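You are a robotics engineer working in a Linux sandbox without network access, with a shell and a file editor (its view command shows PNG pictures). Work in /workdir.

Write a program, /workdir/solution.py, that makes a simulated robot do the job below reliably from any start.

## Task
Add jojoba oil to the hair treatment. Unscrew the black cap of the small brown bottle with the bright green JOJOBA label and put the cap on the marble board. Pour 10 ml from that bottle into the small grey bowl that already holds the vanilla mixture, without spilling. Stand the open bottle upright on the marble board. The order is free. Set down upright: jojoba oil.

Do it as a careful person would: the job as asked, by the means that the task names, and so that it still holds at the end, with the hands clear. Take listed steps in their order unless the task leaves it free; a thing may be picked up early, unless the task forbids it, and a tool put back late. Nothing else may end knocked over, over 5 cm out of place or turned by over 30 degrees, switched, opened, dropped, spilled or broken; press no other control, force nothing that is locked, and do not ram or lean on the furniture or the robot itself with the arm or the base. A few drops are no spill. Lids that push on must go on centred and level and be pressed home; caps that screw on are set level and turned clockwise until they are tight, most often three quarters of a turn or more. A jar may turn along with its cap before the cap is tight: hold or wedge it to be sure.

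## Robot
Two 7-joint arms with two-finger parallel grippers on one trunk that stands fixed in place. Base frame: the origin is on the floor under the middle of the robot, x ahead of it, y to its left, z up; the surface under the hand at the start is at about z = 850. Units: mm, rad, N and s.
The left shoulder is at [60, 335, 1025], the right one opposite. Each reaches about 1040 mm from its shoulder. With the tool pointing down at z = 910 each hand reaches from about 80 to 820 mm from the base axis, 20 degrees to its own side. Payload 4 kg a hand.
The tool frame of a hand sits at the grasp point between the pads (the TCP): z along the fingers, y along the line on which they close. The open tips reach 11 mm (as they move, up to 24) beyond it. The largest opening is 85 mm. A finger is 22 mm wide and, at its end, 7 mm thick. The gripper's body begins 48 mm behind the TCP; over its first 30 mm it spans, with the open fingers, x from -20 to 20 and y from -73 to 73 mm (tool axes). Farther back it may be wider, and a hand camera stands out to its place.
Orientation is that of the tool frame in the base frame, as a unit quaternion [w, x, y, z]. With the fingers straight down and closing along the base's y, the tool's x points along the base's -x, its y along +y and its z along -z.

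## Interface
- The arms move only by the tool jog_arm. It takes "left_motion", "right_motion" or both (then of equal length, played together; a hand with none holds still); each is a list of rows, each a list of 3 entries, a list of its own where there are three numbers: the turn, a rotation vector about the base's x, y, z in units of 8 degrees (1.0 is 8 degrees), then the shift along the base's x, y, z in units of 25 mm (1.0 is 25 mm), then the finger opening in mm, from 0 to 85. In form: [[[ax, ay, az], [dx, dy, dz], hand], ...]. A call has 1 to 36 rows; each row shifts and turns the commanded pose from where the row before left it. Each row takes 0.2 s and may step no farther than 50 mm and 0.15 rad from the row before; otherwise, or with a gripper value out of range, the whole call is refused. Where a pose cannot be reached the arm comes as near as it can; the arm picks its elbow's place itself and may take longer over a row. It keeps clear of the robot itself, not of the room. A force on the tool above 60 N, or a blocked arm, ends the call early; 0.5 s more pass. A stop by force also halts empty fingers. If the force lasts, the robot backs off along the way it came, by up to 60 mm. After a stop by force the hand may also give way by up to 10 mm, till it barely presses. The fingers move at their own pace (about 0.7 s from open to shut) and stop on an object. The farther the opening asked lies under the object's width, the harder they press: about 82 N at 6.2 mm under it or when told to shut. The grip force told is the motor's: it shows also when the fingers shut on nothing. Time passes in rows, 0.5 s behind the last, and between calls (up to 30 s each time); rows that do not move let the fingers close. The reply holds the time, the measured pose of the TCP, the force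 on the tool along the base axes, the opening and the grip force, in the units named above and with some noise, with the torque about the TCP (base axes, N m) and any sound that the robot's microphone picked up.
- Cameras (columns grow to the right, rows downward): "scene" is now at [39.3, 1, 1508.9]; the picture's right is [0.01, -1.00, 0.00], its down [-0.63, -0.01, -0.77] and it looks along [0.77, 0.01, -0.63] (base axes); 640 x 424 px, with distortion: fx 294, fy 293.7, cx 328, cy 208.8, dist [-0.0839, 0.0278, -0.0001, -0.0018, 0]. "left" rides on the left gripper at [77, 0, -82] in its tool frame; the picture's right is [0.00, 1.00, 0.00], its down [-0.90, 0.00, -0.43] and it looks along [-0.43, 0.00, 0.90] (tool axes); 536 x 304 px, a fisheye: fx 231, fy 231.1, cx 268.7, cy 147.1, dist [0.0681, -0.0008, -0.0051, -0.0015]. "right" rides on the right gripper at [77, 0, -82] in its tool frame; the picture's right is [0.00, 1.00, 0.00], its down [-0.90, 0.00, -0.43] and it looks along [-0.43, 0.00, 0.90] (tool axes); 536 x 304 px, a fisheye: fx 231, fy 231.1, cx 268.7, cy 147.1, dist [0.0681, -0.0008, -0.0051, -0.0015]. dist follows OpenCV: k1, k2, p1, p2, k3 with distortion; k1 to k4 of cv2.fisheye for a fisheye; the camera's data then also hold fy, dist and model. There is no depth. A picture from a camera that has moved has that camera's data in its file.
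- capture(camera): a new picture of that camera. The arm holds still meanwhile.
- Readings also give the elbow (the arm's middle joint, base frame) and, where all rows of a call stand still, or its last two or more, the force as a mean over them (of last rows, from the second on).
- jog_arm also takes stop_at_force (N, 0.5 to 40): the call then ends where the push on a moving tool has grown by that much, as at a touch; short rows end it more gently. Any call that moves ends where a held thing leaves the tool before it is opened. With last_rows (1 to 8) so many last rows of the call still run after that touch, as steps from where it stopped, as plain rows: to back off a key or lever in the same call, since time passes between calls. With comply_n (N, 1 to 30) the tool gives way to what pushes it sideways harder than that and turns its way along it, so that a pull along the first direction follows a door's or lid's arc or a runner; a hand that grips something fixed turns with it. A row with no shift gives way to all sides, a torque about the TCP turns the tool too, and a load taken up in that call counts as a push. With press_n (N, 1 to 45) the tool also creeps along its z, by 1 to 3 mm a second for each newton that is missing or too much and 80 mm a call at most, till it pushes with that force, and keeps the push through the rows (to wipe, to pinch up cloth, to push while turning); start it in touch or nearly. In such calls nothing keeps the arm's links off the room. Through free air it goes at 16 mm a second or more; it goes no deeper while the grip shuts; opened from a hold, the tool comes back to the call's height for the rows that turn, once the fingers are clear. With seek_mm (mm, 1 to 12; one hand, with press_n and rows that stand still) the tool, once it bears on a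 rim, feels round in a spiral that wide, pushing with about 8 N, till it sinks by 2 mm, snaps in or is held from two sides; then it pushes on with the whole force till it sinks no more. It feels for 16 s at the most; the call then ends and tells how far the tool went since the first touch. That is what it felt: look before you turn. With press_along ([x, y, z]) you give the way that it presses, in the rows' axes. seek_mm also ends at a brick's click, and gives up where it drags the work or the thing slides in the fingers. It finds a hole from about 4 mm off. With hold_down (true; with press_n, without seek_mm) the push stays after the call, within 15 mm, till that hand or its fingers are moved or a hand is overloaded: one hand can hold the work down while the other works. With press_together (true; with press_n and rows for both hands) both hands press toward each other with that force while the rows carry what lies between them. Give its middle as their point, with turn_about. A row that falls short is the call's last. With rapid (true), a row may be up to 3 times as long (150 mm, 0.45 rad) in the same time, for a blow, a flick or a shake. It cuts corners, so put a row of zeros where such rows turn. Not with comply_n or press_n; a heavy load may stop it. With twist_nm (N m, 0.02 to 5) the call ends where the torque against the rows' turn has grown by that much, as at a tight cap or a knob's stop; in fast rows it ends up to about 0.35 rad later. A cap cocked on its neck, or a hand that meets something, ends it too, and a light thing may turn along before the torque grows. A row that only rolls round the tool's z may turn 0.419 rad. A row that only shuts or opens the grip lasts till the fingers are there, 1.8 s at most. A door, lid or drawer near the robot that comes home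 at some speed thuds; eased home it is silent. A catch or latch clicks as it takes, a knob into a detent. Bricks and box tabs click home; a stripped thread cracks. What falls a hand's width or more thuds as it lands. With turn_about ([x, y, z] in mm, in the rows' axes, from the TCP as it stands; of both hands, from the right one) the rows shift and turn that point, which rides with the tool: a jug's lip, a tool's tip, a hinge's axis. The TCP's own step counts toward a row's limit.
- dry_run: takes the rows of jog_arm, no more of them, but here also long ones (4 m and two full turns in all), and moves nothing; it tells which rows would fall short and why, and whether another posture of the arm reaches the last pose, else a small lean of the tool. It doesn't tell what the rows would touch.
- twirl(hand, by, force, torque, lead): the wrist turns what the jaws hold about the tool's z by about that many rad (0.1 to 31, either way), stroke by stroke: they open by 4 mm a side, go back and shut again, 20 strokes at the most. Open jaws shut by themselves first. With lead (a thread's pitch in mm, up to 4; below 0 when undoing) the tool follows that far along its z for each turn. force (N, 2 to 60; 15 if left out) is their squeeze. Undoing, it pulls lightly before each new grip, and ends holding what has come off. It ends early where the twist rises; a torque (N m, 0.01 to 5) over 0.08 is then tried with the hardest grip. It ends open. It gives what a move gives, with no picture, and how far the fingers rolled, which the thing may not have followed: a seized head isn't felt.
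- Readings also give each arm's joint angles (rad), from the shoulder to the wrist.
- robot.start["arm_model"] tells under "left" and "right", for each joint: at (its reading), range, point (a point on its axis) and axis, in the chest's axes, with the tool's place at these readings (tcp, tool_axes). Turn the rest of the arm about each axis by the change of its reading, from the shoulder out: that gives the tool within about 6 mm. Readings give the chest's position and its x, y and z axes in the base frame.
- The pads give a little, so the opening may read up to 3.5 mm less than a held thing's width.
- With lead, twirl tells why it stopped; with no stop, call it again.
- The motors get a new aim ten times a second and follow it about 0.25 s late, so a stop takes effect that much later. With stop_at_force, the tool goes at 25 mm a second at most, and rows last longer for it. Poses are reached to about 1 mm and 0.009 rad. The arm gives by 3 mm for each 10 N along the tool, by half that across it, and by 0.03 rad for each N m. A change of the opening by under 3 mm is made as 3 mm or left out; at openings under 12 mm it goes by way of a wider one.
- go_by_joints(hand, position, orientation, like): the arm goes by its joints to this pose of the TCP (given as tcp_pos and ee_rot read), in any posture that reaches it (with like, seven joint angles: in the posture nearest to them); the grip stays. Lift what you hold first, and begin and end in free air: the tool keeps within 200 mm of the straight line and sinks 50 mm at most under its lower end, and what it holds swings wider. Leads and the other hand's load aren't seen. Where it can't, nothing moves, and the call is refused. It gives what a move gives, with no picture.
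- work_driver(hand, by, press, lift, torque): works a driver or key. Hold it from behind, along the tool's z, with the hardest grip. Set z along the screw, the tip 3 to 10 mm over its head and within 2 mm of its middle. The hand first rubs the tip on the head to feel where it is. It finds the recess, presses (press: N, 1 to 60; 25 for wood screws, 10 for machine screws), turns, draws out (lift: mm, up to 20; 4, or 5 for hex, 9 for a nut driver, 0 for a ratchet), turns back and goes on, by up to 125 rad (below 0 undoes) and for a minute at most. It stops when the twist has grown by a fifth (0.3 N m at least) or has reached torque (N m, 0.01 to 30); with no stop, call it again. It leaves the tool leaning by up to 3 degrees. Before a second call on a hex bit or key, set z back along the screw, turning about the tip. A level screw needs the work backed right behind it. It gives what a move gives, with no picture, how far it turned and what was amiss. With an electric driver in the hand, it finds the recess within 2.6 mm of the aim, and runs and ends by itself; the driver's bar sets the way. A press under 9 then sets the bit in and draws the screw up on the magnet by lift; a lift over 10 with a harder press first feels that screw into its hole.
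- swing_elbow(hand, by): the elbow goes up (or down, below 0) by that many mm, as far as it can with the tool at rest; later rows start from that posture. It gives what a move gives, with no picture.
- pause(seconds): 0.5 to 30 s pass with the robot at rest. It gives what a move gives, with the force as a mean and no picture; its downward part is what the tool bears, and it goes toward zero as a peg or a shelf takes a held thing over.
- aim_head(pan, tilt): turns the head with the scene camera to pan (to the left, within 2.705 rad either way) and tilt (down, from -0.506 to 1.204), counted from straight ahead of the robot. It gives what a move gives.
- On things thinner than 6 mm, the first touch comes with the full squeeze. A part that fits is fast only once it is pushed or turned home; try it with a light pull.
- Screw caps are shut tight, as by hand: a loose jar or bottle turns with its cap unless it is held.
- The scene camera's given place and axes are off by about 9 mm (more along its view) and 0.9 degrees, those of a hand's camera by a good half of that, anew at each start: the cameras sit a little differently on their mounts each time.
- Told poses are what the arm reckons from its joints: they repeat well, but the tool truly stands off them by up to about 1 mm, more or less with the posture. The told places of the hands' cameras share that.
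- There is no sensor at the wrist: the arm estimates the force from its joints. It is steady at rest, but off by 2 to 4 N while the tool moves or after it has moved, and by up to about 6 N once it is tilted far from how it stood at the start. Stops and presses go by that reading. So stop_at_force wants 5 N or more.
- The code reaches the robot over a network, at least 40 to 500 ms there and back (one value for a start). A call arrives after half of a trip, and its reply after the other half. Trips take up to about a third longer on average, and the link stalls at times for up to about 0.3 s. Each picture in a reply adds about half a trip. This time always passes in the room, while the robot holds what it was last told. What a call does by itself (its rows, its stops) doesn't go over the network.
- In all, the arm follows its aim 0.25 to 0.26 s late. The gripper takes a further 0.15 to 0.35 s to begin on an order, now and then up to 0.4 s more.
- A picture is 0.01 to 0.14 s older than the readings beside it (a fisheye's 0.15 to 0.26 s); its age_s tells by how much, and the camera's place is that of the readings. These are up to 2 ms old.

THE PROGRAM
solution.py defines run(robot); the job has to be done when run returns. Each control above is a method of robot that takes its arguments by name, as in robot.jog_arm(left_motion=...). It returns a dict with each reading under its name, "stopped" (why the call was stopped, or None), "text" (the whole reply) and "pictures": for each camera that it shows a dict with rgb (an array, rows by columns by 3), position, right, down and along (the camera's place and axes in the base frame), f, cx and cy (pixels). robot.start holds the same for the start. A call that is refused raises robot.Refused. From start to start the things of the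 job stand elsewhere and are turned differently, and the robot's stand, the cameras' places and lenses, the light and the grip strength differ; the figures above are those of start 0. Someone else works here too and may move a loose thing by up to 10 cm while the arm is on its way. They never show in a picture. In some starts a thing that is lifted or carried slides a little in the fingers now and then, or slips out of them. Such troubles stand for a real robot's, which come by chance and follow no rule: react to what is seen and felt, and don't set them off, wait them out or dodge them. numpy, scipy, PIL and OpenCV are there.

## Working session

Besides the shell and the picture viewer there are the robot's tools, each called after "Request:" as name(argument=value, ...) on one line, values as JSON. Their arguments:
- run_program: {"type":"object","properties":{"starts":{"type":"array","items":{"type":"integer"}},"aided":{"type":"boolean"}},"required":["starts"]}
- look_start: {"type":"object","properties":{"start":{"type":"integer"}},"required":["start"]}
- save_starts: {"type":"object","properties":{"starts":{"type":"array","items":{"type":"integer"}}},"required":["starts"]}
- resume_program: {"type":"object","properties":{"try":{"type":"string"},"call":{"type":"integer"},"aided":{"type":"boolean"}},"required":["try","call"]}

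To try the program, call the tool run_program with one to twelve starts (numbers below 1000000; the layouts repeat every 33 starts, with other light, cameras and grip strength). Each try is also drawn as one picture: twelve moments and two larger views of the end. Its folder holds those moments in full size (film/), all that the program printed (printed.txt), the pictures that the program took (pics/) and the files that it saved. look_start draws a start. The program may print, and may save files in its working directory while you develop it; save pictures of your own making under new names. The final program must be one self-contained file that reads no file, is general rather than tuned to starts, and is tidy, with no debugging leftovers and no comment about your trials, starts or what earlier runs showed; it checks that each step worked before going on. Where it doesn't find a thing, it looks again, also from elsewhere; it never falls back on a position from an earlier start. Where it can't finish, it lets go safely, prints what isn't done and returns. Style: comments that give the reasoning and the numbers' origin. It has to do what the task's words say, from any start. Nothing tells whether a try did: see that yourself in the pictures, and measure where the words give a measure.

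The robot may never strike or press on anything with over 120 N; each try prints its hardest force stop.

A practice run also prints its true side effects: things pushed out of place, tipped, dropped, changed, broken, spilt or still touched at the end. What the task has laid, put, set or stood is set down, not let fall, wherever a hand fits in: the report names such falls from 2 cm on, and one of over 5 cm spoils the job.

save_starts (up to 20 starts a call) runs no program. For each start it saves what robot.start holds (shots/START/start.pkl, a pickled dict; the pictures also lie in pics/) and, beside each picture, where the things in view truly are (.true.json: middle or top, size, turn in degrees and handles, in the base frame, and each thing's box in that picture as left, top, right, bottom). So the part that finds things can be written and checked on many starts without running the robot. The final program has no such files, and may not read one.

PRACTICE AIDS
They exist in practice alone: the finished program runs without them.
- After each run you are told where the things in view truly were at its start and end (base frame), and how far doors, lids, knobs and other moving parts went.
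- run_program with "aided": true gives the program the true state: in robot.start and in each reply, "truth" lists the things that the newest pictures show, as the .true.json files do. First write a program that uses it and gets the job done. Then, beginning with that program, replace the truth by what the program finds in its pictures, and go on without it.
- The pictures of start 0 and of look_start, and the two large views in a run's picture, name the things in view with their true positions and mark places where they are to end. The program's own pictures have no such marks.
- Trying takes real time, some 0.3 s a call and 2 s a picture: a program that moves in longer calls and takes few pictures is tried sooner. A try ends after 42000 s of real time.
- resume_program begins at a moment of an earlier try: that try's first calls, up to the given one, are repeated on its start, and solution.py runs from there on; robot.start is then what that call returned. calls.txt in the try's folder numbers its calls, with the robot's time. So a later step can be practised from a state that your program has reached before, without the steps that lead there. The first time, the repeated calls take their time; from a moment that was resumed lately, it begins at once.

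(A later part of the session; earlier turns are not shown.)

View /workdir/tmp/m.png

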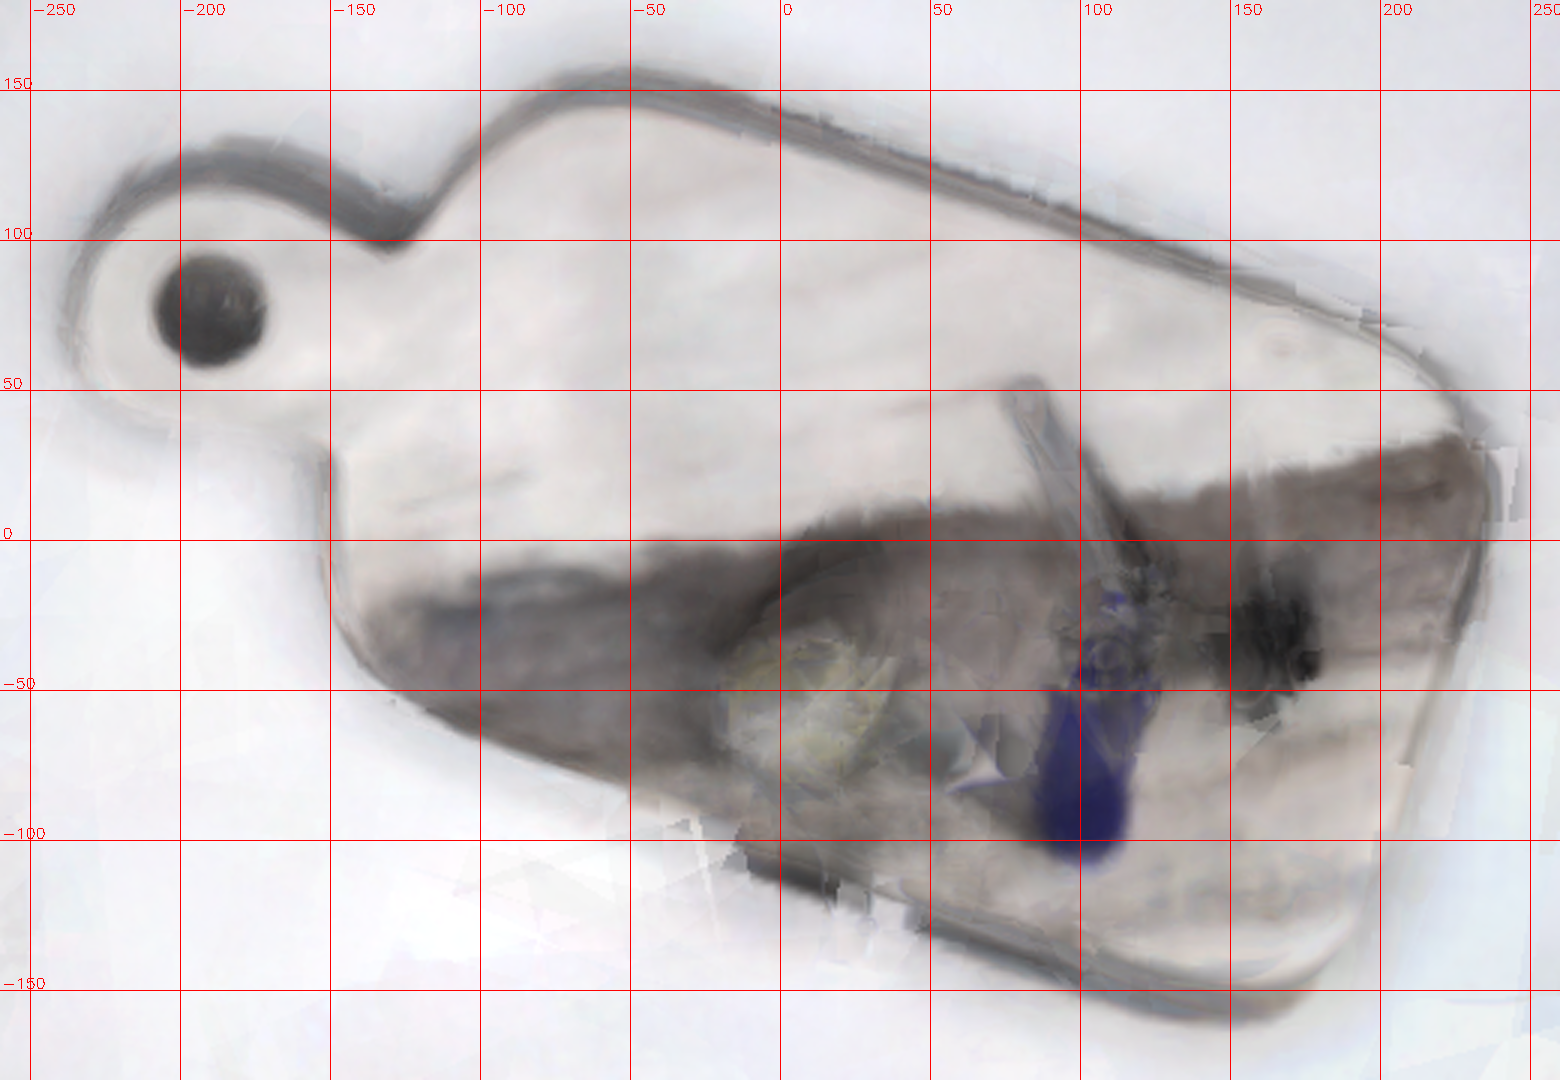

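```bash
mkdir -p /workdir/src && cd /workdir/src && cat > a_head.py <<'E'
import cv2
import numpy as np
from scipy import ndimage
from scipy.optimize import least_squares
from scipy.spatial.transform import Rotation

TABLE, BOARD, RIM, FUNNEL_TOP = 850.0, 868.0, 904.0, 1000.0
BOTTLE_TOP, CAP_TOP, LIP_RADIUS = 82.0, 85.0, 7.0
BOARD_OUTLINE = np.array([
    (-230, 75), (-222, 100), (-205, 114), (-185, 116), (-160, 109), (-131, 96), (-118, 106), (-102, 128),
    (-82, 141), (-55, 145), (-30, 140), (100, 100), (180, 76), (208, 63), (224, 44), (230, 20), (226, -20),
    (197, -112), (180, -135), (155, -144), (130, -143), (-100, -65), (-130, -47), (-145, -25), (-148, 28),
    (-205, 42), (-223, 55)], float)
BOARD_BAND = np.array([(-135, -20), (-100, -8), (0, 2), (40, 11), (110, 13), (222, 35), (226, -38), (150, -45),
                       (60, -75), (-20, -90), (-100, -64), (-128, -46)], float)
BOARD_HOLE = (-190, 77, 18)
UP = np.array([0.0, 0.0, 1.0])
SHOULDER = {"left": np.array([60.0, 335, 1025]), "right": np.array([60.0, -335, 1025])}


def level(heading):
    return np.array([np.cos(np.radians(heading)), np.sin(np.radians(heading)), 0.0])


def bearing(vector):
    return np.degrees(np.arctan2(vector[1], vector[0]))


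def turned(axis, degrees):
    return Rotation.from_rotvec(np.radians(degrees) * np.asarray(axis, float)).as_matrix()


def facing(heading, pitch):
    """Tool axes with the fingers toward `heading`, `pitch` below level, closing level, the camera on top."""
    ahead, cos, sin = level(heading), np.cos(np.radians(pitch)), np.sin(np.radians(pitch))
    x, z = ahead * sin + UP * cos, ahead * cos - UP * sin
    return np.c_[x, np.cross(z, x), z]


def shifted(pose, shift):
    return pose[0] + shift, pose[1]


def between(start, end, step, turn):
    """Poses after `start` up to `end`, at most `step` mm and `turn` degrees apart."""
    shift, spin = end[0] - start[0], Rotation.from_matrix(end[1] @ start[1].T).as_rotvec()
    count = int(np.ceil(max(np.linalg.norm(shift) / step, np.degrees(np.linalg.norm(spin)) / turn, 1)))
    return [(start[0] + shift * part, Rotation.from_rotvec(spin * part).as_matrix() @ start[1])
            for part in np.arange(1, count + 1) / count]


def along(start, poses, step, turn):
    return [pose for a, b in zip([start, *poses], poses) for pose in between(a, b, step, turn)]


def circle(centre, radius, height, count):
    angles = np.linspace(0, 2 * np.pi, count, endpoint=False)
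    return np.c_[centre[0] + radius * np.cos(angles), centre[1] + radius * np.sin(angles), np.full(count, height)]


E
cat > b_view.py <<'E'
CAMERA_AT = np.array([77.0, 0.0, -82.0])
CAMERA_AXES = np.array([[0, 1, 0], [-0.9026, 0, -0.4305], [-0.4305, 0, 0.9026]]).T


class View:
    def __init__(self, picture, mount=np.zeros(6)):
        self.rgb = picture["rgb"].astype(np.float32)
        self.grey = self.rgb.mean(2)
        self.focal = np.array([picture["f"], picture["fy"]])
        self.middle = np.array([picture["cx"], picture["cy"]])
        self.dist = np.array(picture["dist"], float)
        self.fisheye = picture["model"] == "fisheye"
        self.told = np.array(picture["position"], float), np.c_[picture["right"], picture["down"], picture["along"]]
        tool_axes = self.told[1] @ CAMERA_AXES.T
        self.tool = self.told[0] - tool_axes @ CAMERA_AT, tool_axes
        self.remount(mount)

    def remount(self, mount):
        self.place = self.told[0] + self.told[1] @ mount[:3]
        self.axes = self.told[1] @ Rotation.from_rotvec(mount[3:]).as_matrix()
        return self

    def project(self, points):
        q, k = (np.asarray(points, float) - self.place) @ self.axes, self.dist
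        if self.fisheye:
            off = np.maximum(np.hypot(q[..., 0], q[..., 1]), 1e-9)
            angle = np.arctan2(off, q[..., 2])
            gain = np.polyval([k[3], k[2], k[1], k[0], 1], np.minimum(angle, 1.5) ** 2)
            flat = q[..., :2] * (angle * gain / off)[..., None]
        else:
            flat = q[..., :2] / np.maximum(q[..., 2:], 1e-3)
            flat = flat * np.polyval([k[4], k[1], k[0], 1], np.minimum((flat ** 2).sum(-1), 4))[..., None]
        return flat * self.focal + self.middle

    def on_plane(self, pixels, height):
        undistort = cv2.fisheye.undistortPoints if self.fisheye else cv2.undistortPoints
        flat = undistort(((np.asarray(pixels, float) - self.middle) / self.focal).reshape(-1, 1, 2), np.eye(3), self.dist)
        rays = np.c_[flat[:, 0], np.ones(len(flat))] @ self.axes.T
        return self.place + rays * (height - self.place[2]) / np.minimum(rays[:, 2:], -1e-3)


def sample(image, pixels):
    return ndimage.map_coordinates(image, [pixels[..., 1], pixels[..., 0]], order=1, mode="nearest")


def find_edges(image, pixels, normals, reach):
    steps = np.arange(-reach - 2, reach + 2.01, 0.5)
    profiles = sample(image, pixels[:, None] + steps[:, None] * normals[:, None])
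    rise = 2 * ndimage.gaussian_filter1d(profiles, 1.5, axis=1, order=1)
    peak, row = np.argmax(rise[:, 4:-4], axis=1) + 4, np.arange(len(pixels))
    before, top, after = rise[row, peak - 1], rise[row, peak], rise[row, peak + 1]
    offset = steps[peak] + 0.25 * np.clip((before - after) / np.minimum(before - 2 * top + after, -1e-6), -2, 2)
    return pixels + offset[:, None] * normals, top


def fit_mount(view):
    edges = [((-10.45, 42.6, -22.2), (-10.45, 42.6, 7.8), 12), ((-4.45, 42.6, 10.8), (6, 42.6, 10.8), 8),
             ((9, 44.1, 10.8), (9, 49.25, 10.8), 6), ((9, 50.75, 9.3), (9, 50.75, 6.3), 2)]
    points = np.vstack([np.linspace(a, b, count) for a, b, count in edges])
    tangents = np.vstack([np.tile(np.subtract(b, a) / 100, (count, 1)) for a, b, count in edges])
    points = view.tool[0] + np.vstack([points, points * (1, -1, 1)]) @ view.tool[1].T
    tangents = np.vstack([tangents, tangents * (-1, 1, -1)]) @ view.tool[1].T
    view.remount(np.zeros(6))
    run = view.project(points + tangents) - view.project(points)
    normals = run[:, ::-1] * (1, -1) / np.linalg.norm(run, axis=1, keepdims=True)
    shifts = np.mgrid[-15:16, -15:16, -20:21:2].reshape(3, -1).T
    pixels, light = view.project(points - (shifts @ view.axes.T)[:, None]), np.log(view.grey + 20)
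    contrast = sample(light, pixels + 2.5 * normals) - sample(light, pixels - 2.5 * normals)
    mount = np.r_[shifts[np.argmax(contrast.clip(-0.7, 0.7).mean(1))], 0.0, 0.0, 0.0]
    for reach in (4, 2):
        found, rise = find_edges(view.grey, view.remount(mount).project(points), normals, reach)

        def misfit(trial):
            across = ((view.remount(trial).project(points) - found) * normals).sum(1)
            return np.r_[across[rise > 8] / 0.3, trial[3:] / 0.005]

        fit = least_squares(misfit, mount, loss="cauchy", x_scale=[1, 1, 1, 0.01, 0.01, 0.01])
        mount = fit.x
    return mount, np.sum(abs(fit.fun[:-3]) < 1.5) / len(points)


E
cat > d_shape.py <<'E'
def block(xs, ys, zs, step=12):
    sides = [np.linspace(a, b, int(np.ceil(abs(b - a) / step)) + 1) for a, b in (xs, ys, zs)]
    return np.stack(np.meshgrid(*sides), -1).reshape(-1, 3)


def tube(radius, low, high, step):
    heights = np.linspace(low, high, int(np.ceil((high - low) / step)) + 1)
    return np.vstack([circle((0, 0), radius, z, max(8, int(2 * np.pi * radius / step))) for z in heights])


def hand_points(opening):
    tip, pad = np.interp(opening, [0, 33, 60, 85], [24, 23, 19, 11]), opening / 2
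    link = np.linspace((0, pad + 30, tip - 45), (0, 67, np.interp(opening, [33, 85], [-75, -92])), 6)
    finger = np.vstack([block((-11, 11), (pad, pad + 8), (tip - 38, tip), 8),
                        block((-11, 11), (pad + 13, pad + 13), (tip - 38, tip - 6), 8),
                        link, link + (15, 0, 0), link - (15, 0, 0)])
    return np.vstack([finger, finger * (1, -1, 1), block((-20, 20), (-42, 42), (-100, -48), 20),
                      tube(37, -255, -103, 18), tube(50, -350, -270, 25), block((-55, -55), (-16, 16), (-119, -83)),
                      block((62, 96), (-15, 15), (-116, -85), 17), block((50, 79), (-46, 46), (-165, -143), 23)])


BOTTLE_POINTS = np.vstack([tube(17, 0, 58, 8), tube(10, 68, BOTTLE_TOP, 8)])
CAP_POINTS = tube(11.3, 11, 25, 7)


def placed(poses, points):
    return np.vstack([place + points @ axes.T for place, axes in poses])


def gap(aside, above):
    return np.where((aside > 0) & (above > 0), np.hypot(aside, above), np.maximum(aside, above)).min()


class Cone:
    def __init__(self, centre, heights, radii):
        self.centre, self.heights, self.radii = np.array(centre[:2], float), heights, radii

    def gap(self, points):
        aside = np.linalg.norm(points[:, :2] - self.centre, axis=1) - np.interp(points[:, 2], self.heights, self.radii)
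        return gap(aside, points[:, 2] - self.heights[-1])


def bowl_at(centre):
    return Cone(centre, (BOARD, RIM), (30, 38))


def funnel_at(centre):
    return Cone(centre, (950, FUNNEL_TOP), (16, 38))


def bottle_at(foot):
    return Cone(foot, foot[2] + np.array([56, 68, CAP_TOP]), (17, 12, 12))


def cap_at(foot):
    return Cone(foot, (foot[2], foot[2] + 15), (12, 12))


class Board:
    CELL, HALF = 2, 320

    def __init__(self, centre, yaw):
        self.centre, self.axes = np.array([centre[0], centre[1], BOARD]), turned(UP, yaw)
        steps = np.arange(-self.HALF, self.HALF, self.CELL)
        self.cells = self.centre + np.dstack([*np.meshgrid(steps, steps), np.zeros((len(steps),) * 2)]) @ self.axes.T
        self.inside = self.region(BOARD_OUTLINE)
        hole = self.region(circle(BOARD_HOLE, BOARD_HOLE[2], 0, 16)[:, :2])
        self.from_edge = self.distance_to(~self.inside | hole)
        self.from_clutter = self.distance_to(self.region(BOARD_BAND))

    def region(self, polygon):
        corners = np.round((polygon + self.HALF) / self.CELL).astype(np.int32)
        return cv2.fillPoly(np.zeros(self.cells.shape[:2], np.uint8), [corners], 1) > 0

    def distance_to(self, region):
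        return ndimage.distance_transform_edt(~region) * self.CELL

    def read(self, layer, points):
        return sample(layer, (((points - self.centre) @ self.axes)[..., :2] + self.HALF) / self.CELL)

    def gap(self, points):
        return gap(self.read(self.from_clutter, points), points[:, 2] - (BOARD + 26))

    def spots(self):
        free = np.minimum(self.from_edge, self.from_clutter)[::7, ::7]
        return self.cells[::7, ::7][free >= 30], free[free >= 30]


def clearance(poses, points, obstacles):
    cloud = placed(poses, points)
    return min(obstacle.gap(cloud) for obstacle in obstacles)


E
cat > e_arm.py <<'E'
class Trouble(Exception):
    pass


class Arm:
    def __init__(self, robot, side):
        self.robot, self.side = robot, side
        self.reply = robot.start
        self.aim, self.opening = self.pose(), 85.0
        self.mount, self.mount_quality = fit_mount(View(robot.start["pictures"][side]))

    def read(self, name):
        return self.reply[f"{self.side}_{name}"]

    def pose(self):
        w, x, y, z = self.read("ee_rot")
        return np.array(self.read("tcp_pos"), float), Rotation.from_quat([x, y, z, w]).as_matrix()

    def look(self):
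        view = View(self.robot.capture(camera=self.side)["pictures"][self.side], self.mount)
        if self.opening == 85 and self.mount_quality < 0.9:
            mount, quality = fit_mount(view)
            if quality > self.mount_quality:
                self.mount, self.mount_quality = mount, quality
        return view.remount(self.mount)

    def rows(self, poses, step, turn):
        stations = [self.aim, *along(self.aim, poses, step, turn)]
        return [[(Rotation.from_matrix(b[1] @ a[1].T).as_rotvec(degrees=True) / 8).tolist(),
                 ((b[0] - a[0]) / 25).tolist(), float(self.opening)] for a, b in zip(stations, stations[1:])]

    def reaches(self, poses):
        return min(np.linalg.norm(place - 310 * axes[:, 2] - SHOULDER[self.side]) for place, axes in poses) > 250 and \
            max(np.linalg.norm(place - 310 * axes[:, 2] - SHOULDER[self.side]) for place, axes in poses) < 715

    def can_follow(self, poses):
        reply = self.robot.dry_run(**{self.side + "_motion": self.rows(poses, 1000, 60)})
        return "fall short" not in reply["text"]

    def go(self, *poses, step=25, turn=6, **options):
        rows = self.rows(poses, step, turn)
        for first in range(0, len(rows), 36):
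            self.reply = self.robot.jog_arm(**{self.side + "_motion": rows[first:first + 36]}, **options)
            stopped = self.reply["stopped"] or ("out of reach" in self.reply["text"] and "out of reach")
            if stopped:
                self.aim = self.pose()
                if "stop_at_force" in options and "force" in stopped:
                    return True
                raise Trouble(f"the {self.side} arm stopped: {stopped}")
        self.aim = poses[-1]
        return False

    def grip(self, opening):
        self.opening = opening
        self.go(self.aim)
        return self.read("gripper_width")

    def swing_to(self, pose, posture):
        x, y, z, w = Rotation.from_matrix(pose[1]).as_quat().tolist()
        self.reply = self.robot.go_by_joints(hand=self.side, position=pose[0].tolist(), orientation=[w, x, y, z],
                                             like=posture)
        self.aim = self.pose()
        if self.reply["stopped"]:
            raise Trouble(f"the {self.side} arm stopped: {self.reply['stopped']}")


E
cat > f_job.py <<'E'
PITCH = 20.0
SIDE_GRIP = 34 * UP - 8 * facing(0, PITCH)[:, 2], facing(0, PITCH)
LEFT_REST = np.array([430.0, 360, 1150]), facing(-50, 90)
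RIGHT_REST = np.array([500.0, -170, 1200]), facing(0, 45)
RIGHT_POSTURE = [1.0, 0.3, -0.3, 1.6, -1.2, -1.0, 0.7]
TILTS = np.array([0, 15, 30, 45, 55, 65, 75, 85, 95, 105.0])


def looking_at(target, heading, pitch, distance):
    axes = facing(heading, pitch)
    return target - distance * axes @ CAMERA_AXES[:, 2] - axes @ CAMERA_AT, axes


class Pour:
    def __init__(self, job, heading, side, heights):
        self.job, self.heading, self.side, self.heights = job, heading, side, heights

    def pose(self, tilt, height=None):
        height = np.interp(tilt, TILTS, self.heights) if height is None else height
        toward = level(self.heading + self.side)
        tilted = turned(np.cross(UP, toward), tilt)
        lip = np.r_[self.job.bowl, RIM + height] - 8 * toward
        return self.job.holding(lip - tilted @ (BOTTLE_TOP * UP + LIP_RADIUS * toward), self.heading, tilted)


class Job:
    def __init__(self, robot):
        self.robot = robot
        self.left, self.right = Arm(robot, "left"), Arm(robot, "right")
        self.grip = SIDE_GRIP
        self.board = self.bowl = self.funnel = self.bottle = self.cap = None

    def holding(self, foot, heading, tilted=np.eye(3)):
        axes = tilted @ turned(UP, heading)
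        return foot + axes @ self.grip[0], axes @ self.grip[1]

    def held_points(self):
        return np.vstack([hand_points(34), (BOTTLE_POINTS - self.grip[0]) @ self.grip[1]])

    def obstacles(self):
        things = [self.board, bowl_at(self.bowl), funnel_at(self.funnel)]
        return things + ([cap_at(self.cap)] if self.cap is not None else [])

    def route(self, start, end, points, obstacles, lowest):
        """Up, across and down: the lowest such way that keeps 15 mm from everything."""
        for height in lowest + np.arange(0, 201, 20):
            way = [shifted(pose, max(0, height - pose[0][2]) * UP) for pose in (start, end)]
            if clearance([way[0], *between(*way, 15, 4)], points, obstacles) >= 15:
                break
        return [*way, end]

    def survey(self):
        self.left.go(LEFT_REST, step=40, turn=8)
        self.right.swing_to(RIGHT_REST, RIGHT_POSTURE)
        self.robot.capture(camera="scene")
        view = self.right.look()
        self.board = find_board(view)
        target = self.board.centre
        self.right.go(looking_at(target, bearing(target - SHOULDER["right"]) / 2, 50, 380), step=40)
        view = self.right.look()
        self.board, self.bowl, self.funnel = find_board(view), find_bowl(view), find_funnel(view)
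        self.bottle = find_bottle(view)

    def take_bottle(self):
        right = self.right
        for heading in (10, 25, 0, 40, -15, 55):
            near = shifted(self.holding(self.bottle, heading), 20 * UP - 70 * level(heading))
            far = shifted(near, 170 * UP - 20 * level(heading))
            way = [far, near, self.holding(self.bottle, heading)]
            if clearance(along(far, way, 20, 5), hand_points(85), self.obstacles()) >= 15 and right.can_follow(way):
                break
        right.go(far, step=40)
        self.bottle = find_bottle(right.look())
        for _ in range(4):
            right.go(shifted(self.holding(self.bottle, heading), 20 * UP - 70 * level(heading)))
            was, self.bottle = self.bottle, find_bottle(right.look())
            if np.linalg.norm(self.bottle - was) < 8:
                break
        right.go(self.holding(self.bottle, heading), step=12)
        right.look()
        width = right.grip(0)
        if not 29 < width < 37:
            raise Trouble("the bottle is not in the fingers")
        self.heading = heading
        self.bottle = find_bottle(right.look())

    def unscrew(self):
        left, axes = self.left, facing(self.heading - 50, 90)
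        left.opening = 40
        left.go((self.bottle + 200 * UP, axes), step=40)
        left.go((self.bottle + 95 * UP, axes), step=15)
        for _ in range(12):
            left.reply = self.robot.twirl(hand="left", by=-1.75, lead=-3, force=30, torque=1.5)
            left.aim = left.pose()
            if "come off" in (left.reply["stopped"] or ""):
                break
            left.grip(34)
            left.go((left.aim[0], axes), turn=22)
        else:
            raise Trouble("the cap does not come off")
        left.opening = left.read("gripper_width") - 5
        left.go(shifted(left.aim, 35 * UP), step=8)
        left.go((left.aim[0], axes), turn=10)
        self.right.look()

    def cap_places(self):
        points, things = np.vstack([hand_points(50), CAP_POINTS]), self.obstacles() + [bottle_at(self.bottle)]
        plans = []
        for spot, free in zip(*self.board.spots()):
            for pitch in (90, 78, 66, 54):
                for aside in (0, -30, 30):
                    axes = facing(bearing(spot - SHOULDER["left"]) + aside, pitch)
                    pose = spot - 25 * axes[:, 2] + 11.3 * np.cos(np.radians(pitch)) * UP, axes
                    if self.left.reaches([pose, shifted(pose, 70 * UP)]):
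                        room = min(clearance([pose], points, things), 25)
                        plans.append((room + 0.3 * pitch - 0.05 * abs(aside) - 0.05 * np.linalg.norm(spot - self.bottle), spot, pose))
        return sorted(plans, key=lambda plan: -plan[0])

    def put_cap(self):
        left = self.left
        points, things = np.vstack([hand_points(23), CAP_POINTS]), self.obstacles() + [bottle_at(self.bottle)]
        for _, spot, pose in self.cap_places()[:20]:
            way = self.route(left.aim, shifted(pose, 45 * UP), points, things, left.aim[0][2])
            if left.can_follow([*way, pose]):
                break
        left.go(*way)
        left.look()
        left.go(shifted(pose, 8 * UP), step=10)
        left.go(shifted(pose, -6 * UP), step=1, stop_at_force=6)
        left.grip(50)
        self.cap = spot
        left.go(shifted(pose, -60 * pose[1][:, 2]), step=15)
        left.opening = 85
        left.go((np.r_[left.aim[0][:2], 1080], pose[1]))
        left.look()
        left.go(LEFT_REST, step=40)

    def pours(self):
        points, plans = self.held_points(), []
        for side in (65, -65):
            pour = Pour(self, 0, side, np.zeros(len(TILTS)))
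            low = np.array([next(h for h in range(20, 200, 2) if clearance([pour.pose(tilt, h)], points, [bowl_at(self.bowl)]) >= 7
                                 and placed([pour.pose(tilt, h)], points)[:, 2].min() >= BOARD + 10) for tilt in TILTS], float)
            swing = bearing(pour.pose(88)[1][:, 2])
            for aside in range(-80, 81, 10):
                pour = Pour(self, bearing(self.bowl - SHOULDER["right"][:2]) + aside - swing, side, low.copy())
                others = [thing for thing in self.obstacles() if thing is not None][:1] + self.obstacles()[2:]
                for i in np.flatnonzero(TILTS < 55):
                    pour.heights[i] = next((h for h in low[i] + np.arange(0, 150, 10)
                                            if clearance([pour.pose(TILTS[i], h)], points, others) >= 20), low[i] + 150)
                pour.heights = np.maximum.accumulate(pour.heights[::-1])[::-1]
                poses = [pour.pose(tilt) for tilt in np.arange(0, 106, 5)]
                room = clearance(poses, points, others)
                if self.right.reaches(poses) and room >= 8:
                    plans.append((min(room, 30) - 0.1 * abs(aside) - 0.05 * pour.heights[0], pour))
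        return [pour for _, pour in sorted(plans, key=lambda plan: -plan[0])]

    def pour(self):
        right = self.right
        for pour in self.pours():
            way = self.route(right.aim, pour.pose(0), self.held_points(), self.obstacles(), RIM + 55)
            if right.can_follow(way + [pour.pose(tilt) for tilt in TILTS]):
                break
        else:
            raise Trouble("no way to pour")
        print("pour", pour.heading, pour.side, pour.heights, way[0][0])
        right.go(way[0], step=10)
        right.look()
        right.go(*way[1:], step=20, turn=4)
        right.look()
        right.go(*[pour.pose(tilt) for tilt in (15, 30, 45)], step=15, turn=4)
        self.bowl = find_bowl(right.look())
        tilt, onset = 55, None
        while tilt < 105:
            right.go(pour.pose(tilt), step=10, turn=2)
            right.go(*[pour.pose(tilt)] * (2 if onset is None else 8))
            view = right.look()
            if onset is None and is_wet(view, self.bowl):
                onset = tilt
                print("onset", onset)
            if onset is not None and tilt >= onset + 9:
                break
            tilt += 5 if tilt < 70 and onset is None else 1.5
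        right.go(*[pour.pose(t) for t in np.arange(tilt, 54, -5)], pour.pose(55), step=15, turn=3)
        right.look()
        right.go(*[pour.pose(t) for t in (45, 30, 15, 0)], step=15, turn=4)
        right.look()
        self.heading = pour.heading

    def bottle_places(self):
        plans, things = [], self.obstacles()
        for spot, free in zip(*self.board.spots()):
            for aside in range(-75, 76, 15):
                heading = bearing(spot - SHOULDER["right"]) + aside
                pose = self.holding(spot, heading)
                away = shifted(pose, 30 * UP - 50 * level(heading))
                if self.right.reaches([pose, away, shifted(pose, 100 * UP)]):
                    room = min(clearance([pose], self.held_points(), things), clearance([pose, away], hand_points(60), things))
                    plans.append((min(room, 22) + 0.1 * min(free, 50) - 0.05 * abs(aside), spot, heading, room))
        return sorted(plans, key=lambda plan: -plan[0])

    def put_bottle(self):
        right = self.right
        for _, spot, heading, room in self.bottle_places()[:20]:
            pose = self.holding(spot, heading)
            way = self.route(right.aim, shifted(pose, 25 * UP), self.held_points(), self.obstacles(), RIM + 55)
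            if right.can_follow([*way, pose]):
                break
        print("put", spot, heading, room, way[0][0])
        right.go(*way[:2], step=20, turn=4)
        right.look()
        right.go(shifted(pose, 10 * UP), step=10)
        right.go(shifted(pose, -8 * UP), step=1, stop_at_force=6)
        right.grip(60)
        right.go(shifted(pose, 30 * UP - 50 * level(heading)), step=10)
        right.opening = 85
        right.go(shifted(right.aim, 130 * UP))
        right.look()

    def work(self):
        self.survey()
        self.take_bottle()
        self.unscrew()
        self.put_cap()
        self.pour()
        self.put_bottle()


def run(robot):
    Job(robot).work()
E
cat > c_stub.py <<'E'
TRUTH = {}
def _note(reply):
    for t in reply.get("truth") or []:
        if t["name"] == "bottle cap" and t["size"][0] > 24: continue
        TRUTH[t["name"]] = t
def find_board(view):
    t = TRUTH["marble board"]; b = Board(t["centre"], t["yaw"])
    clutter = b.region(BOARD_BAND) | b.region(np.array([(72, 55), (90, 55), (115, 0), (95, 0.)])) | b.region(np.array([(152, 50), (168, 50), (172, 0), (156, 0.)])) | (b.inside & (((b.cells - b.centre) @ b.axes)[..., 1] < -30))
    b.from_clutter = b.distance_to(clutter); return b
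def find_bowl(view): return np.array(TRUTH["small mixing bowl"]["centre"][:2])
def find_funnel(view): return np.array(TRUTH["cobalt dropper bottle"]["centre"][:2])
def find_bottle(view): return np.r_[TRUTH["jojoba oil bottle"]["centre"][:2], TABLE]
def is_wet(view, bowl):
    px = view.project(np.vstack([circle(bowl, r, 877, 24) for r in (4, 8, 12)]))
    r, g, b = [np.median(sample(view.rgb[..., i], px)) for i in range(3)]
    print("   puddle", round(r), round(g), round(b)); return b < 0.5 * (r + g) / 2


E
cat > z_dev.py <<'E'


import pickle as _pickle, traceback as _tb, sys as _sys
class _Logged:
    def __init__(s, robot):
        s._r = robot; s.start = robot.start; s.Refused = robot.Refused; s.log = [("start", "", {}, robot.start)]; s.where = None
        if "_note" in globals(): _note(robot.start)
    def __getattr__(s, name):
        def call(**k):
            f = _sys._getframe(1); names = []
            while f:
                if f.f_code.co_name not in ("go", "grip", "look", "can_follow", "swing_to", "work", "run", "<module>", "<genexpr>", "<listcomp>", "<lambda>") and f.f_code.co_filename == _sys._getframe(0).f_code.co_filename: names.append(f"{f.f_code.co_name}:{f.f_lineno}")
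                f = f.f_back
            tag = "<".join(names)
            r = getattr(s._r, name)(**k); s.log.append((name, tag, k, r))
            if "_note" in globals(): _note(r)
            extra = [l for l in r["text"].split("\n") if ("short" in l or not l.startswith(("left", "right", "chest", "head", "clock"))) and name != "capture" and not l.startswith(("stopped: None", "rolled"))]
            h = "left" if "left_motion" in k or k.get("hand") == "left" else "right"
            if name in ("jog_arm", "twirl", "go_by_joints") and (extra or VERBOSE):
                print(len(s.log) - 1, name, tag, h, "t", r["clock"], r[h + "_tcp_pos"], "w", r[h + "_gripper_width"], "F", r[h + "_wrist_force"], "q", np.round(r[h + "_joint angles"], 1).tolist(), extra)
            elif name == "dry_run" and "short" in r["text"]: print(len(s.log) - 1, "dry", tag, r["text"][:300])
            return r
        return call
VERBOSE = True
_run = run
def run(robot):
    r = _Logged(robot)
    try: _run(r)
    except Exception: print(_tb.format_exc())
    finally: _pickle.dump(s_log(r), open("log.pkl", "wb"))
def s_log(r): return r.log
E
cd /workdir && cat src/a_head.py src/b_view.py src/c_stub.py src/d_shape.py src/e_arm.py src/f_job.py src/z_dev.py > solution.py && cat > t10.py <<'E'
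import pickle,json,time,sys
exec(open('solution.py').read())
class Fake:
    def __init__(s,n): s.start=pickle.load(open(f'shots/{n}/start.pkl','rb'))
for n in range(33):
    for c in ['scene','left','right']: _note({'truth':json.load(open(f'shots/{n}/pics/000_{c}.true.json'))['things']})
    j=Job(Fake(n)); j.board=find_board(0); yaw=TRUTH['marble board']['yaw']; j.bowl=(j.board.centre+j.board.axes@[4.2,-53.4,0])[:2]; j.funnel=(j.board.centre+j.board.axes@[101.1,-91.4,0])[:2]; j.bottle=find_bottle(0)
    t=time.time(); c=j.cap_places(); t1=time.time()-t
    j.cap=c[0][1]; t=time.time(); p=j.pours(); t2=time.time()-t; t=time.time(); b=j.bottle_places(); t3=time.time()-t
    loc=lambda q:((q-j.board.centre)@j.board.axes)[:2].round()
    print(n,round(j.left.mount_quality,2),round(j.right.mount_quality,2),'yaw',yaw,'cap',len(c),loc(c[0][1]),round(np.degrees(np.arcsin(-c[0][2][1][2,2]))),'| pour',len(p),p and (round(p[0].heading),p[0].side,p[0].heights[0]),'| put',len(b),loc(b[0][1]),round(b[0][2]),round(b[0][3]),np.round([t1,t2,t3],1))
print(p[0].heights)
E
python3 t10.py
```

```text
0 0.98 0.98 yaw -102.0 cap 2 [-110.   30.] 54 | pour 0 [] | put 497 [-82. 100.] 59 19 [0.  0.3 0.7]
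1 0.95 1.0 yaw 22.0 cap 450 [  2. 100.] 78 | pour 2 (60, 65, np.float64(100.0)) | put 518 [-82.  58.] -17 30 [0.1 0.2 0.8]
2 0.91 0.98 yaw 91.0 cap 209 [  2. 100.] 66 | pour 0 [] | put 502 [-96.  44.] 28 30 [0.1 0.2 0.7]
3 1.0 0.98 yaw -13.0 cap 108 [-138.   58.] 66 | pour 2 (37, 65, np.float64(100.0)) | put 653 [-54. 100.] -15 22 [0.1 0.2 1. ]
4 0.88 1.0 yaw 23.0 cap 226 [-54. 114.] 66 | pour 2 (64, 65, np.float64(100.0)) | put 557 [-110.   58.] -27 26 [0.1 0.3 0.9]
5 0.95 0.98 yaw 101.0 cap 310 [ 2. 86.] 78 | pour 0 [] | put 488 [-96.  44.] 32 32 [0.1 0.3 0.8]
6 0.88 1.0 yaw -94.0 cap 4 [-124.   44.] 54 | pour 0 [] | put 423 [-124.   44.] -9 5 [0.  0.3 0.6]
7 1.0 1.0 yaw -61.0 cap 64 [-138.   58.] 66 | pour 2 (-14, 65, np.float64(100.0)) | put 519 [-82. 100.] -11 19 [0.  0.3 0.8]
8 0.88 0.96 yaw -91.0 cap 37 [-110.   72.] 54 | pour 0 [] | put 401 [-110.   30.] -4 4 [0.  0.3 0.7]
9 0.91 1.0 yaw 24.0 cap 281 [  2. 100.] 66 | pour 2 (68, 65, np.float64(100.0)) | put 594 [-96.  44.] -23 22 [0.1 0.3 1. ]
10 0.89 1.0 yaw 94.0 cap 96 [  2. 100.] 66 | pour 0 [] | put 672 [-96.  44.] 0 31 [0.1 0.3 1. ]
11 1.0 0.96 yaw -3.0 cap 753 [-54. 114.] 90 | pour 1 (43, 65, np.float64(100.0)) | put 517 [-96.  58.] -11 23 [0.2 0.2 0.8]
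12 0.95 0.96 yaw 179.0 cap 170 [16. 86.] 66 | pour 0 [] | put 669 [-96.  58.] 41 27 [0.1 0.3 1. ]
13 0.98 0.95 yaw -171.0 cap 325 [44. 86.] 78 | pour 0 [] | put 671 [-54. 100.] 29 23 [0.1 0.3 1. ]Traceback (most recent call last):
  File "/workdir/t10.py", line 9, in <module>
    j.cap=c[0][1]; t=time.time(); p=j.pours(); t2=time.time()-t; t=time.time(); b=j.bottle_places(); t3=time.time()-t
          ~^^^
IndexError: list index out of range
```

```bash
cd /workdir && cat > t11.py <<'E'
import pickle,json,time,sys
exec(open('solution.py').read())
class Fake:
    def __init__(s,n): s.start=pickle.load(open(f'shots/{n}/start.pkl','rb'))
fit_mount=lambda v:(np.zeros(6),1)
for n in range(33):
    for c in ['scene','left','right']: _note({'truth':json.load(open(f'shots/{n}/pics/000_{c}.true.json'))['things']})
    j=Job(Fake(n)); j.board=b=find_board(0); yaw=TRUTH['marble board']['yaw']; j.bowl=(j.board.centre+j.board.axes@[4.2,-53.4,0])[:2]; j.funnel=(j.board.centre+j.board.axes@[101.1,-91.4,0])[:2]; j.bottle=find_bottle(0)
    ok=np.minimum(b.from_edge,b.from_clutter+5)>=25; P=b.cells[ok]
    d=[np.linalg.norm((P-SHOULDER[s])[:,:2],axis=1).min() for s in('left','right')]
    def lean(D): return next((l for l in range(0,80,2) if np.hypot(D-335*np.sin(np.radians(l)),868+335*np.cos(np.radians(l))+45-1025)<722),99)
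    print(n,'B',b.centre[:2],yaw,'J',j.bottle[:2],'dist',np.round(d),'lean',[lean(x) for x in d],end=' | ')
    if n in(0,2,10,12):
      print()
      for side in(65,-65):
        pour=Pour(j,0,side,np.zeros(10)); pts=j.held_points()
        low = np.array([next(h for h in range(20, 200, 2) if clearance([pour.pose(tilt, h)], pts, [bowl_at(j.bowl)]) >= 7 and placed([pour.pose(tilt, h)], pts)[:, 2].min() >= BOARD + 10) for tilt in TILTS], float)
        sw=bearing(pour.pose(88)[1][:,2]); print(side,low,sw)
        for aside in range(-60,61,30):
            p=Pour(j,bearing(j.bowl-SHOULDER['right'][:2])+aside-sw,side,low); poses=[p.pose(t) for t in TILTS]
            print('  ',aside,[round(np.linalg.norm(a-310*R[:,2]-SHOULDER['right'])) for a,R in poses],[round(clearance([q],pts,[b])) for q in poses],[round(clearance([q],pts,[funnel_at(j.funnel)])) for q in poses])
    print()
E
python3 t11.py
```

```text
0 B [ 781. -185.] -102.0 J [500. 130.] dist [855. 731.] lean [28, 8] | 
65 [90. 90. 84. 68. 58. 50. 42. 28. 20. 20.] -46.060606386811834
   -60 [392, 411, 436, 463, 483, 503, 523, 542, 561, 580] [18, 18, 18, 13, 13, 14, 15, 9, 6, 11] [-14, -15, -18, -15, -15, -10, -6, -4, -3, -1]
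   -30 [409, 412, 415, 418, 421, 425, 430, 435, 442, 450] [18, 18, 18, 13, 13, 14, 15, 9, 6, 10] [-20, -19, -17, -15, -14, -12, -8, -9, -5, 0]
   0 [536, 525, 509, 487, 471, 456, 440, 425, 413, 403] [18, 18, 18, 13, 13, 14, 15, 9, 6, 9] [-17, -21, -17, -17, -19, -15, -18, -21, -18, -15]
   30 [694, 677, 652, 620, 596, 571, 546, 520, 497, 476] [18, 18, 18, 13, 14, 14, 15, 9, 6, 9] [-23, -17, -16, -8, -6, -11, -14, -21, -12, -7]
   60 [836, 818, 792, 760, 736, 710, 685, 659, 636, 615] [18, 18, 18, 13, 15, 14, 16, 9, 6, 9] [17, 22, 30, 27, 11, -2, -13, -18, -20, -19]
-65 [90. 90. 84. 68. 58. 50. 42. 28. 20. 20.] 46.060606386811834
   -60 [836, 818, 792, 760, 736, 710, 685, 659, 636, 615] [18, 18, 18, 13, 14, 14, 15, 9, 6, 10] [72, 72, 75, 81, 85, 78, 70, 75, 82, 79]
   -30 [694, 677, 652, 620, 596, 571, 546, 520, 497, 476] [18, 18, 18, 13, 13, 14, 15, 9, 6, 11] [70, 74, 78, 68, 53, 44, 35, 36, 41, 43]
   0 [536, 525, 509, 487, 471, 456, 440, 425, 413, 403] [18, 18, 18, 13, 13, 14, 15, 9, 8, 13] [50, 59, 69, 43, 23, 5, 2, -3, -2, 0]
   30 [409, 412, 415, 418, 421, 425, 430, 435, 442, 450] [18, 18, 18, 13, 15, 15, 16, 9, 8, 15] [12, 17, 25, 24, 11, -3, -13, -22, -18, -19]
   60 [392, 411, 436, 463, 483, 503, 523, 542, 561, 580] [18, 18, 18, 19, 15, 16, 17, 9, 6, 9] [-20, -20, -16, -14, -12, -11, -17, -18, -9, -12]

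1 B [ 636. -248.] 22.0 J [600.  80.] dist [684. 422.] lean [0, 0] | 
2 B [ 643. -261.] 91.0 J [550.  30.] dist [693. 464.] lean [2, 0] | 
65 [90. 90. 84. 68. 58. 50. 42. 28. 20. 20.] -46.060606386811834
   -60 [348, 368, 393, 421, 441, 461, 482, 501, 520, 539] [18, 18, 18, 13, 13, 14, 15, 9, 6, 11] [62, 71, 77, 54, 35, 23, 18, 16, 19, 19]
   -30 [366, 369, 372, 374, 377, 381, 386, 391, 399, 407] [18, 18, 18, 13, 13, 14, 15, 9, 6, 11] [71, 73, 77, 81, 69, 61, 52, 55, 61, 64]
   0 [496, 484, 468, 445, 429, 413, 397, 381, 368, 359] [18, 18, 18, 13, 14, 14, 15, 9, 6, 10] [70, 70, 72, 78, 82, 84, 85, 87, 86, 81]
   30 [654, 637, 612, 580, 556, 530, 505, 479, 455, 434] [18, 18, 18, 18, 15, 15, 16, 9, 6, 9] [63, 62, 65, 70, 74, 76, 79, 81, 81, 77]
   60 [794, 776, 751, 719, 694, 669, 644, 618, 595, 574] [18, 18, 18, 17, 15, 16, 17, 9, 6, 9] [55, 53, 52, 56, 57, 57, 56, 58, 57, 54]
-65 [90. 90. 84. 68. 58. 50. 42. 28. 20. 20.] 46.060606386811834
   -60 [794, 776, 751, 719, 694, 669, 644, 618, 595, 574] [18, 18, 18, 14, 15, 14, 15, 9, 6, 9] [-17, -18, -23, -23, -22, -20, -17, -16, -14, -14]
   -30 [654, 637, 612, 580, 556, 530, 505, 479, 455, 434] [18, 18, 18, 13, 13, 14, 15, 9, 6, 9] [-17, -17, -18, -13, -12, -10, -5, -2, 9, 9]
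   0 [496, 484, 468, 445, 429, 413, 397, 381, 368, 359] [18, 18, 18, 13, 13, 14, 15, 9, 6, 10] [6, -2, -4, -3, -4, -4, -5, -4, -3, -1]
   30 [366, 369, 372, 374, 377, 381, 386, 391, 399, 407] [18, 18, 18, 13, 13, 14, 15, 9, 6, 11] [40, 32, 25, 24, 25, 24, 24, 27, 26, 24]
   60 [348, 368, 393, 421, 441, 461, 482, 501, 520, 539] [18, 18, 18, 13, 13, 14, 15, 9, 6, 11] [53, 49, 48, 51, 52, 52, 51, 53, 53, 50]

3 B [ 769. -269.] -13.0 J [500.  80.] dist [767. 593.] lean [14, 0] | 
4 B [ 673. -316.] 23.0 J [550.  30.] dist [760. 450.] lean [14, 0] | 
5 B [ 621. -217.] 101.0 J [500.  80.] dist [639. 456.] lean [0, 0] | 
6 B [ 818. -138.] -94.0 J [500. 130.] dist [851. 788.] lean [28, 18] | 
7 B [ 791. -182.] -61.0 J [500.  80.] dist [790. 728.] lean [18, 8] | 
8 B [811. -67.] -91.0 J [500.  30.] dist [811. 798.] lean [22, 20] | 
9 B [ 694. -270.] 24.0 J [600.  30.] dist [741. 475.] lean [10, 0] | 
10 B [ 728. -241.] 94.0 J [600.  30.] dist [743. 553.] lean [10, 0] | 
65 [90. 90. 84. 68. 58. 50. 42. 28. 20. 20.] -46.060606386811834
   -60 [434, 452, 476, 503, 522, 542, 562, 581, 600, 618] [18, 18, 18, 13, 13, 14, 15, 9, 6, 11] [60, 70, 77, 52, 33, 20, 16, 14, 16, 16]
   -30 [450, 453, 456, 459, 462, 466, 471, 476, 483, 491] [18, 18, 18, 13, 13, 14, 15, 9, 6, 11] [71, 74, 77, 79, 67, 59, 49, 52, 58, 61]
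   0 [575, 563, 547, 526, 511, 496, 481, 467, 455, 445] [18, 18, 18, 13, 13, 14, 15, 9, 6, 10] [70, 70, 72, 79, 83, 85, 83, 88, 87, 81]
   30 [732, 715, 690, 658, 635, 610, 585, 559, 536, 516] [18, 18, 18, 17, 15, 15, 16, 9, 6, 9] [63, 63, 65, 71, 74, 77, 80, 82, 81, 77]
   60 [875, 857, 832, 799, 775, 749, 724, 698, 674, 654] [18, 18, 18, 18, 15, 16, 16, 9, 6, 9] [56, 54, 54, 58, 59, 59, 58, 60, 59, 55]
-65 [90. 90. 84. 68. 58. 50. 42. 28. 20. 20.] 46.060606386811834
   -60 [875, 857, 832, 799, 775, 749, 724, 698, 674, 654] [18, 18, 18, 14, 15, 14, 15, 9, 6, 9] [-17, -20, -24, -25, -25, -24, -20, -18, -14, -14]
   -30 [732, 715, 690, 658, 635, 610, 585, 559, 536, 516] [18, 18, 18, 13, 13, 14, 15, 9, 6, 9] [-15, -20, -18, -15, -14, -11, -6, -2, 8, 12]
   0 [575, 563, 547, 526, 511, 496, 481, 467, 455, 445] [18, 18, 18, 13, 13, 14, 15, 9, 6, 10] [3, -4, -7, -6, -6, -5, -5, -4, -2, -1]
   30 [450, 453, 456, 459, 462, 466, 471, 476, 483, 491] [18, 18, 18, 13, 13, 14, 15, 9, 6, 11] [38, 30, 24, 23, 23, 23, 22, 24, 24, 23]
   60 [434, 452, 476, 503, 522, 542, 562, 581, 600, 618] [18, 18, 18, 13, 13, 14, 15, 9, 6, 11] [52, 48, 46, 49, 50, 49, 49, 51, 51, 48]

11 B [ 555. -128.] -3.0 J [500. 130.] dist [518. 434.] lean [0, 0] | 
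12 B [ 659. -135.] 179.0 J [550. 130.] dist [688. 482.] lean [2, 0] | 
65 [90. 90. 84. 68. 58. 50. 42. 28. 20. 20.] -46.060606386811834
   -60 [354, 374, 399, 427, 446, 467, 487, 507, 526, 544] [18, 18, 18, 13, 14, 14, 15, 9, 6, 9] [-23, -18, -16, -10, -8, -11, -15, -21, -10, -9]
   -30 [372, 374, 378, 380, 383, 387, 392, 398, 405, 413] [18, 18, 18, 13, 15, 14, 16, 9, 6, 9] [15, 20, 28, 26, 11, -2, -13, -19, -18, -20]
   0 [502, 490, 473, 451, 435, 419, 403, 387, 374, 365] [18, 18, 18, 13, 13, 14, 15, 9, 6, 11] [52, 61, 72, 45, 24, 8, 4, -1, 2, 4]
   30 [660, 642, 617, 585, 561, 536, 510, 484, 461, 440] [18, 18, 18, 13, 13, 14, 15, 9, 6, 11] [70, 74, 77, 70, 56, 47, 38, 39, 44, 46]
   60 [800, 782, 757, 724, 700, 675, 649, 624, 601, 580] [18, 18, 18, 13, 13, 14, 15, 9, 6, 11] [71, 72, 75, 81, 85, 79, 72, 77, 85, 79]
-65 [90. 90. 84. 68. 58. 50. 42. 28. 20. 20.] 46.060606386811834
   -60 [800, 782, 757, 724, 700, 675, 649, 624, 601, 580] [18, 18, 18, 13, 15, 15, 16, 9, 8, 15] [14, 19, 27, 25, 11, -2, -13, -20, -17, -19]
   -30 [660, 642, 617, 585, 561, 536, 510, 484, 461, 440] [18, 18, 18, 19, 15, 16, 17, 9, 6, 9] [-22, -19, -17, -12, -10, -11, -16, -20, -9, -10]
   0 [502, 490, 473, 451, 435, 419, 403, 387, 374, 365] [18, 18, 18, 16, 15, 14, 16, 9, 6, 9] [-17, -19, -21, -17, -16, -17, -18, -20, -16, -13]
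   30 [372, 374, 378, 380, 383, 387, 392, 398, 405, 413] [18, 18, 18, 13, 13, 14, 15, 9, 6, 9] [-23, -18, -17, -14, -11, -11, -8, -7, -5, 4]
   60 [354, 374, 399, 427, 446, 467, 487, 507, 526, 544] [18, 18, 18, 13, 13, 14, 15, 9, 6, 10] [-12, -15, -18, -15, -15, -10, -6, -4, -2, -1]

13 B [628. -84.] -171.0 J [550. 130.] dist [652. 474.] lean [0, 0] | 
14 B [956. -97.] -79.0 J [600.  80.] dist [934. 948.] lean [44, 46] | 
15 B [ 637. -171.] -7.0 J [600.  30.] dist [604. 493.] lean [0, 0] | 
16 B [ 807. -111.] -87.0 J [550.  80.] dist [816. 796.] lean [22, 20] | 
17 B [877.  -8.] -88.0 J [500.  80.] dist [850. 881.] lean [28, 34] | 
18 B [ 687. -234.] 7.0 J [550.  80.] dist [696. 489.] lean [2, 0] | 
19 B [ 716. -215.] 9.0 J [550.  30.] dist [705. 519.] lean [4, 0] | 
20 B [773. -99.] 93.0 J [500.  80.] dist [709. 620.] lean [4, 0] | 
21 B [ 709. -222.] 89.0 J [500.  30.] dist [722. 531.] lean [6, 0] | 
22 B [730.  33.] 79.0 J [500. 130.] dist [632. 616.] lean [0, 0] | 
23 B [746. -85.] -90.0 J [550.  80.] dist [755. 733.] lean [12, 8] | 
24 B [ 729. -245.] 6.0 J [550.  30.] dist [732. 528.] lean [8, 0] | 
25 B [ 740. -144.] -18.0 J [500. 130.] dist [670. 614.] lean [0, 0] | 
26 B [767.  87.] 89.0 J [550. 130.] dist [648. 685.] lean [0, 0] | 
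27 B [827.  51.] -98.0 J [600.  80.] dist [809. 825.] lean [22, 24] | 
28 B [ 656. -197.] 95.0 J [550.  80.] dist [658. 487.] lean [0, 0] | 
29 B [ 818. -257.] -19.0 J [600.  80.] dist [799. 657.] lean [20, 0] | 
30 B [ 502. -189.] 17.0 J [500.  80.] dist [550. 320.] lean [0, 0] | 
31 B [824.   9.] -4.0 J [550.  30.] dist [668. 737.] lean [0, 10] | 
32 B [ 658. -163.] -96.0 J [500. 130.] dist [725. 622.] lean [8, 0] | 
```

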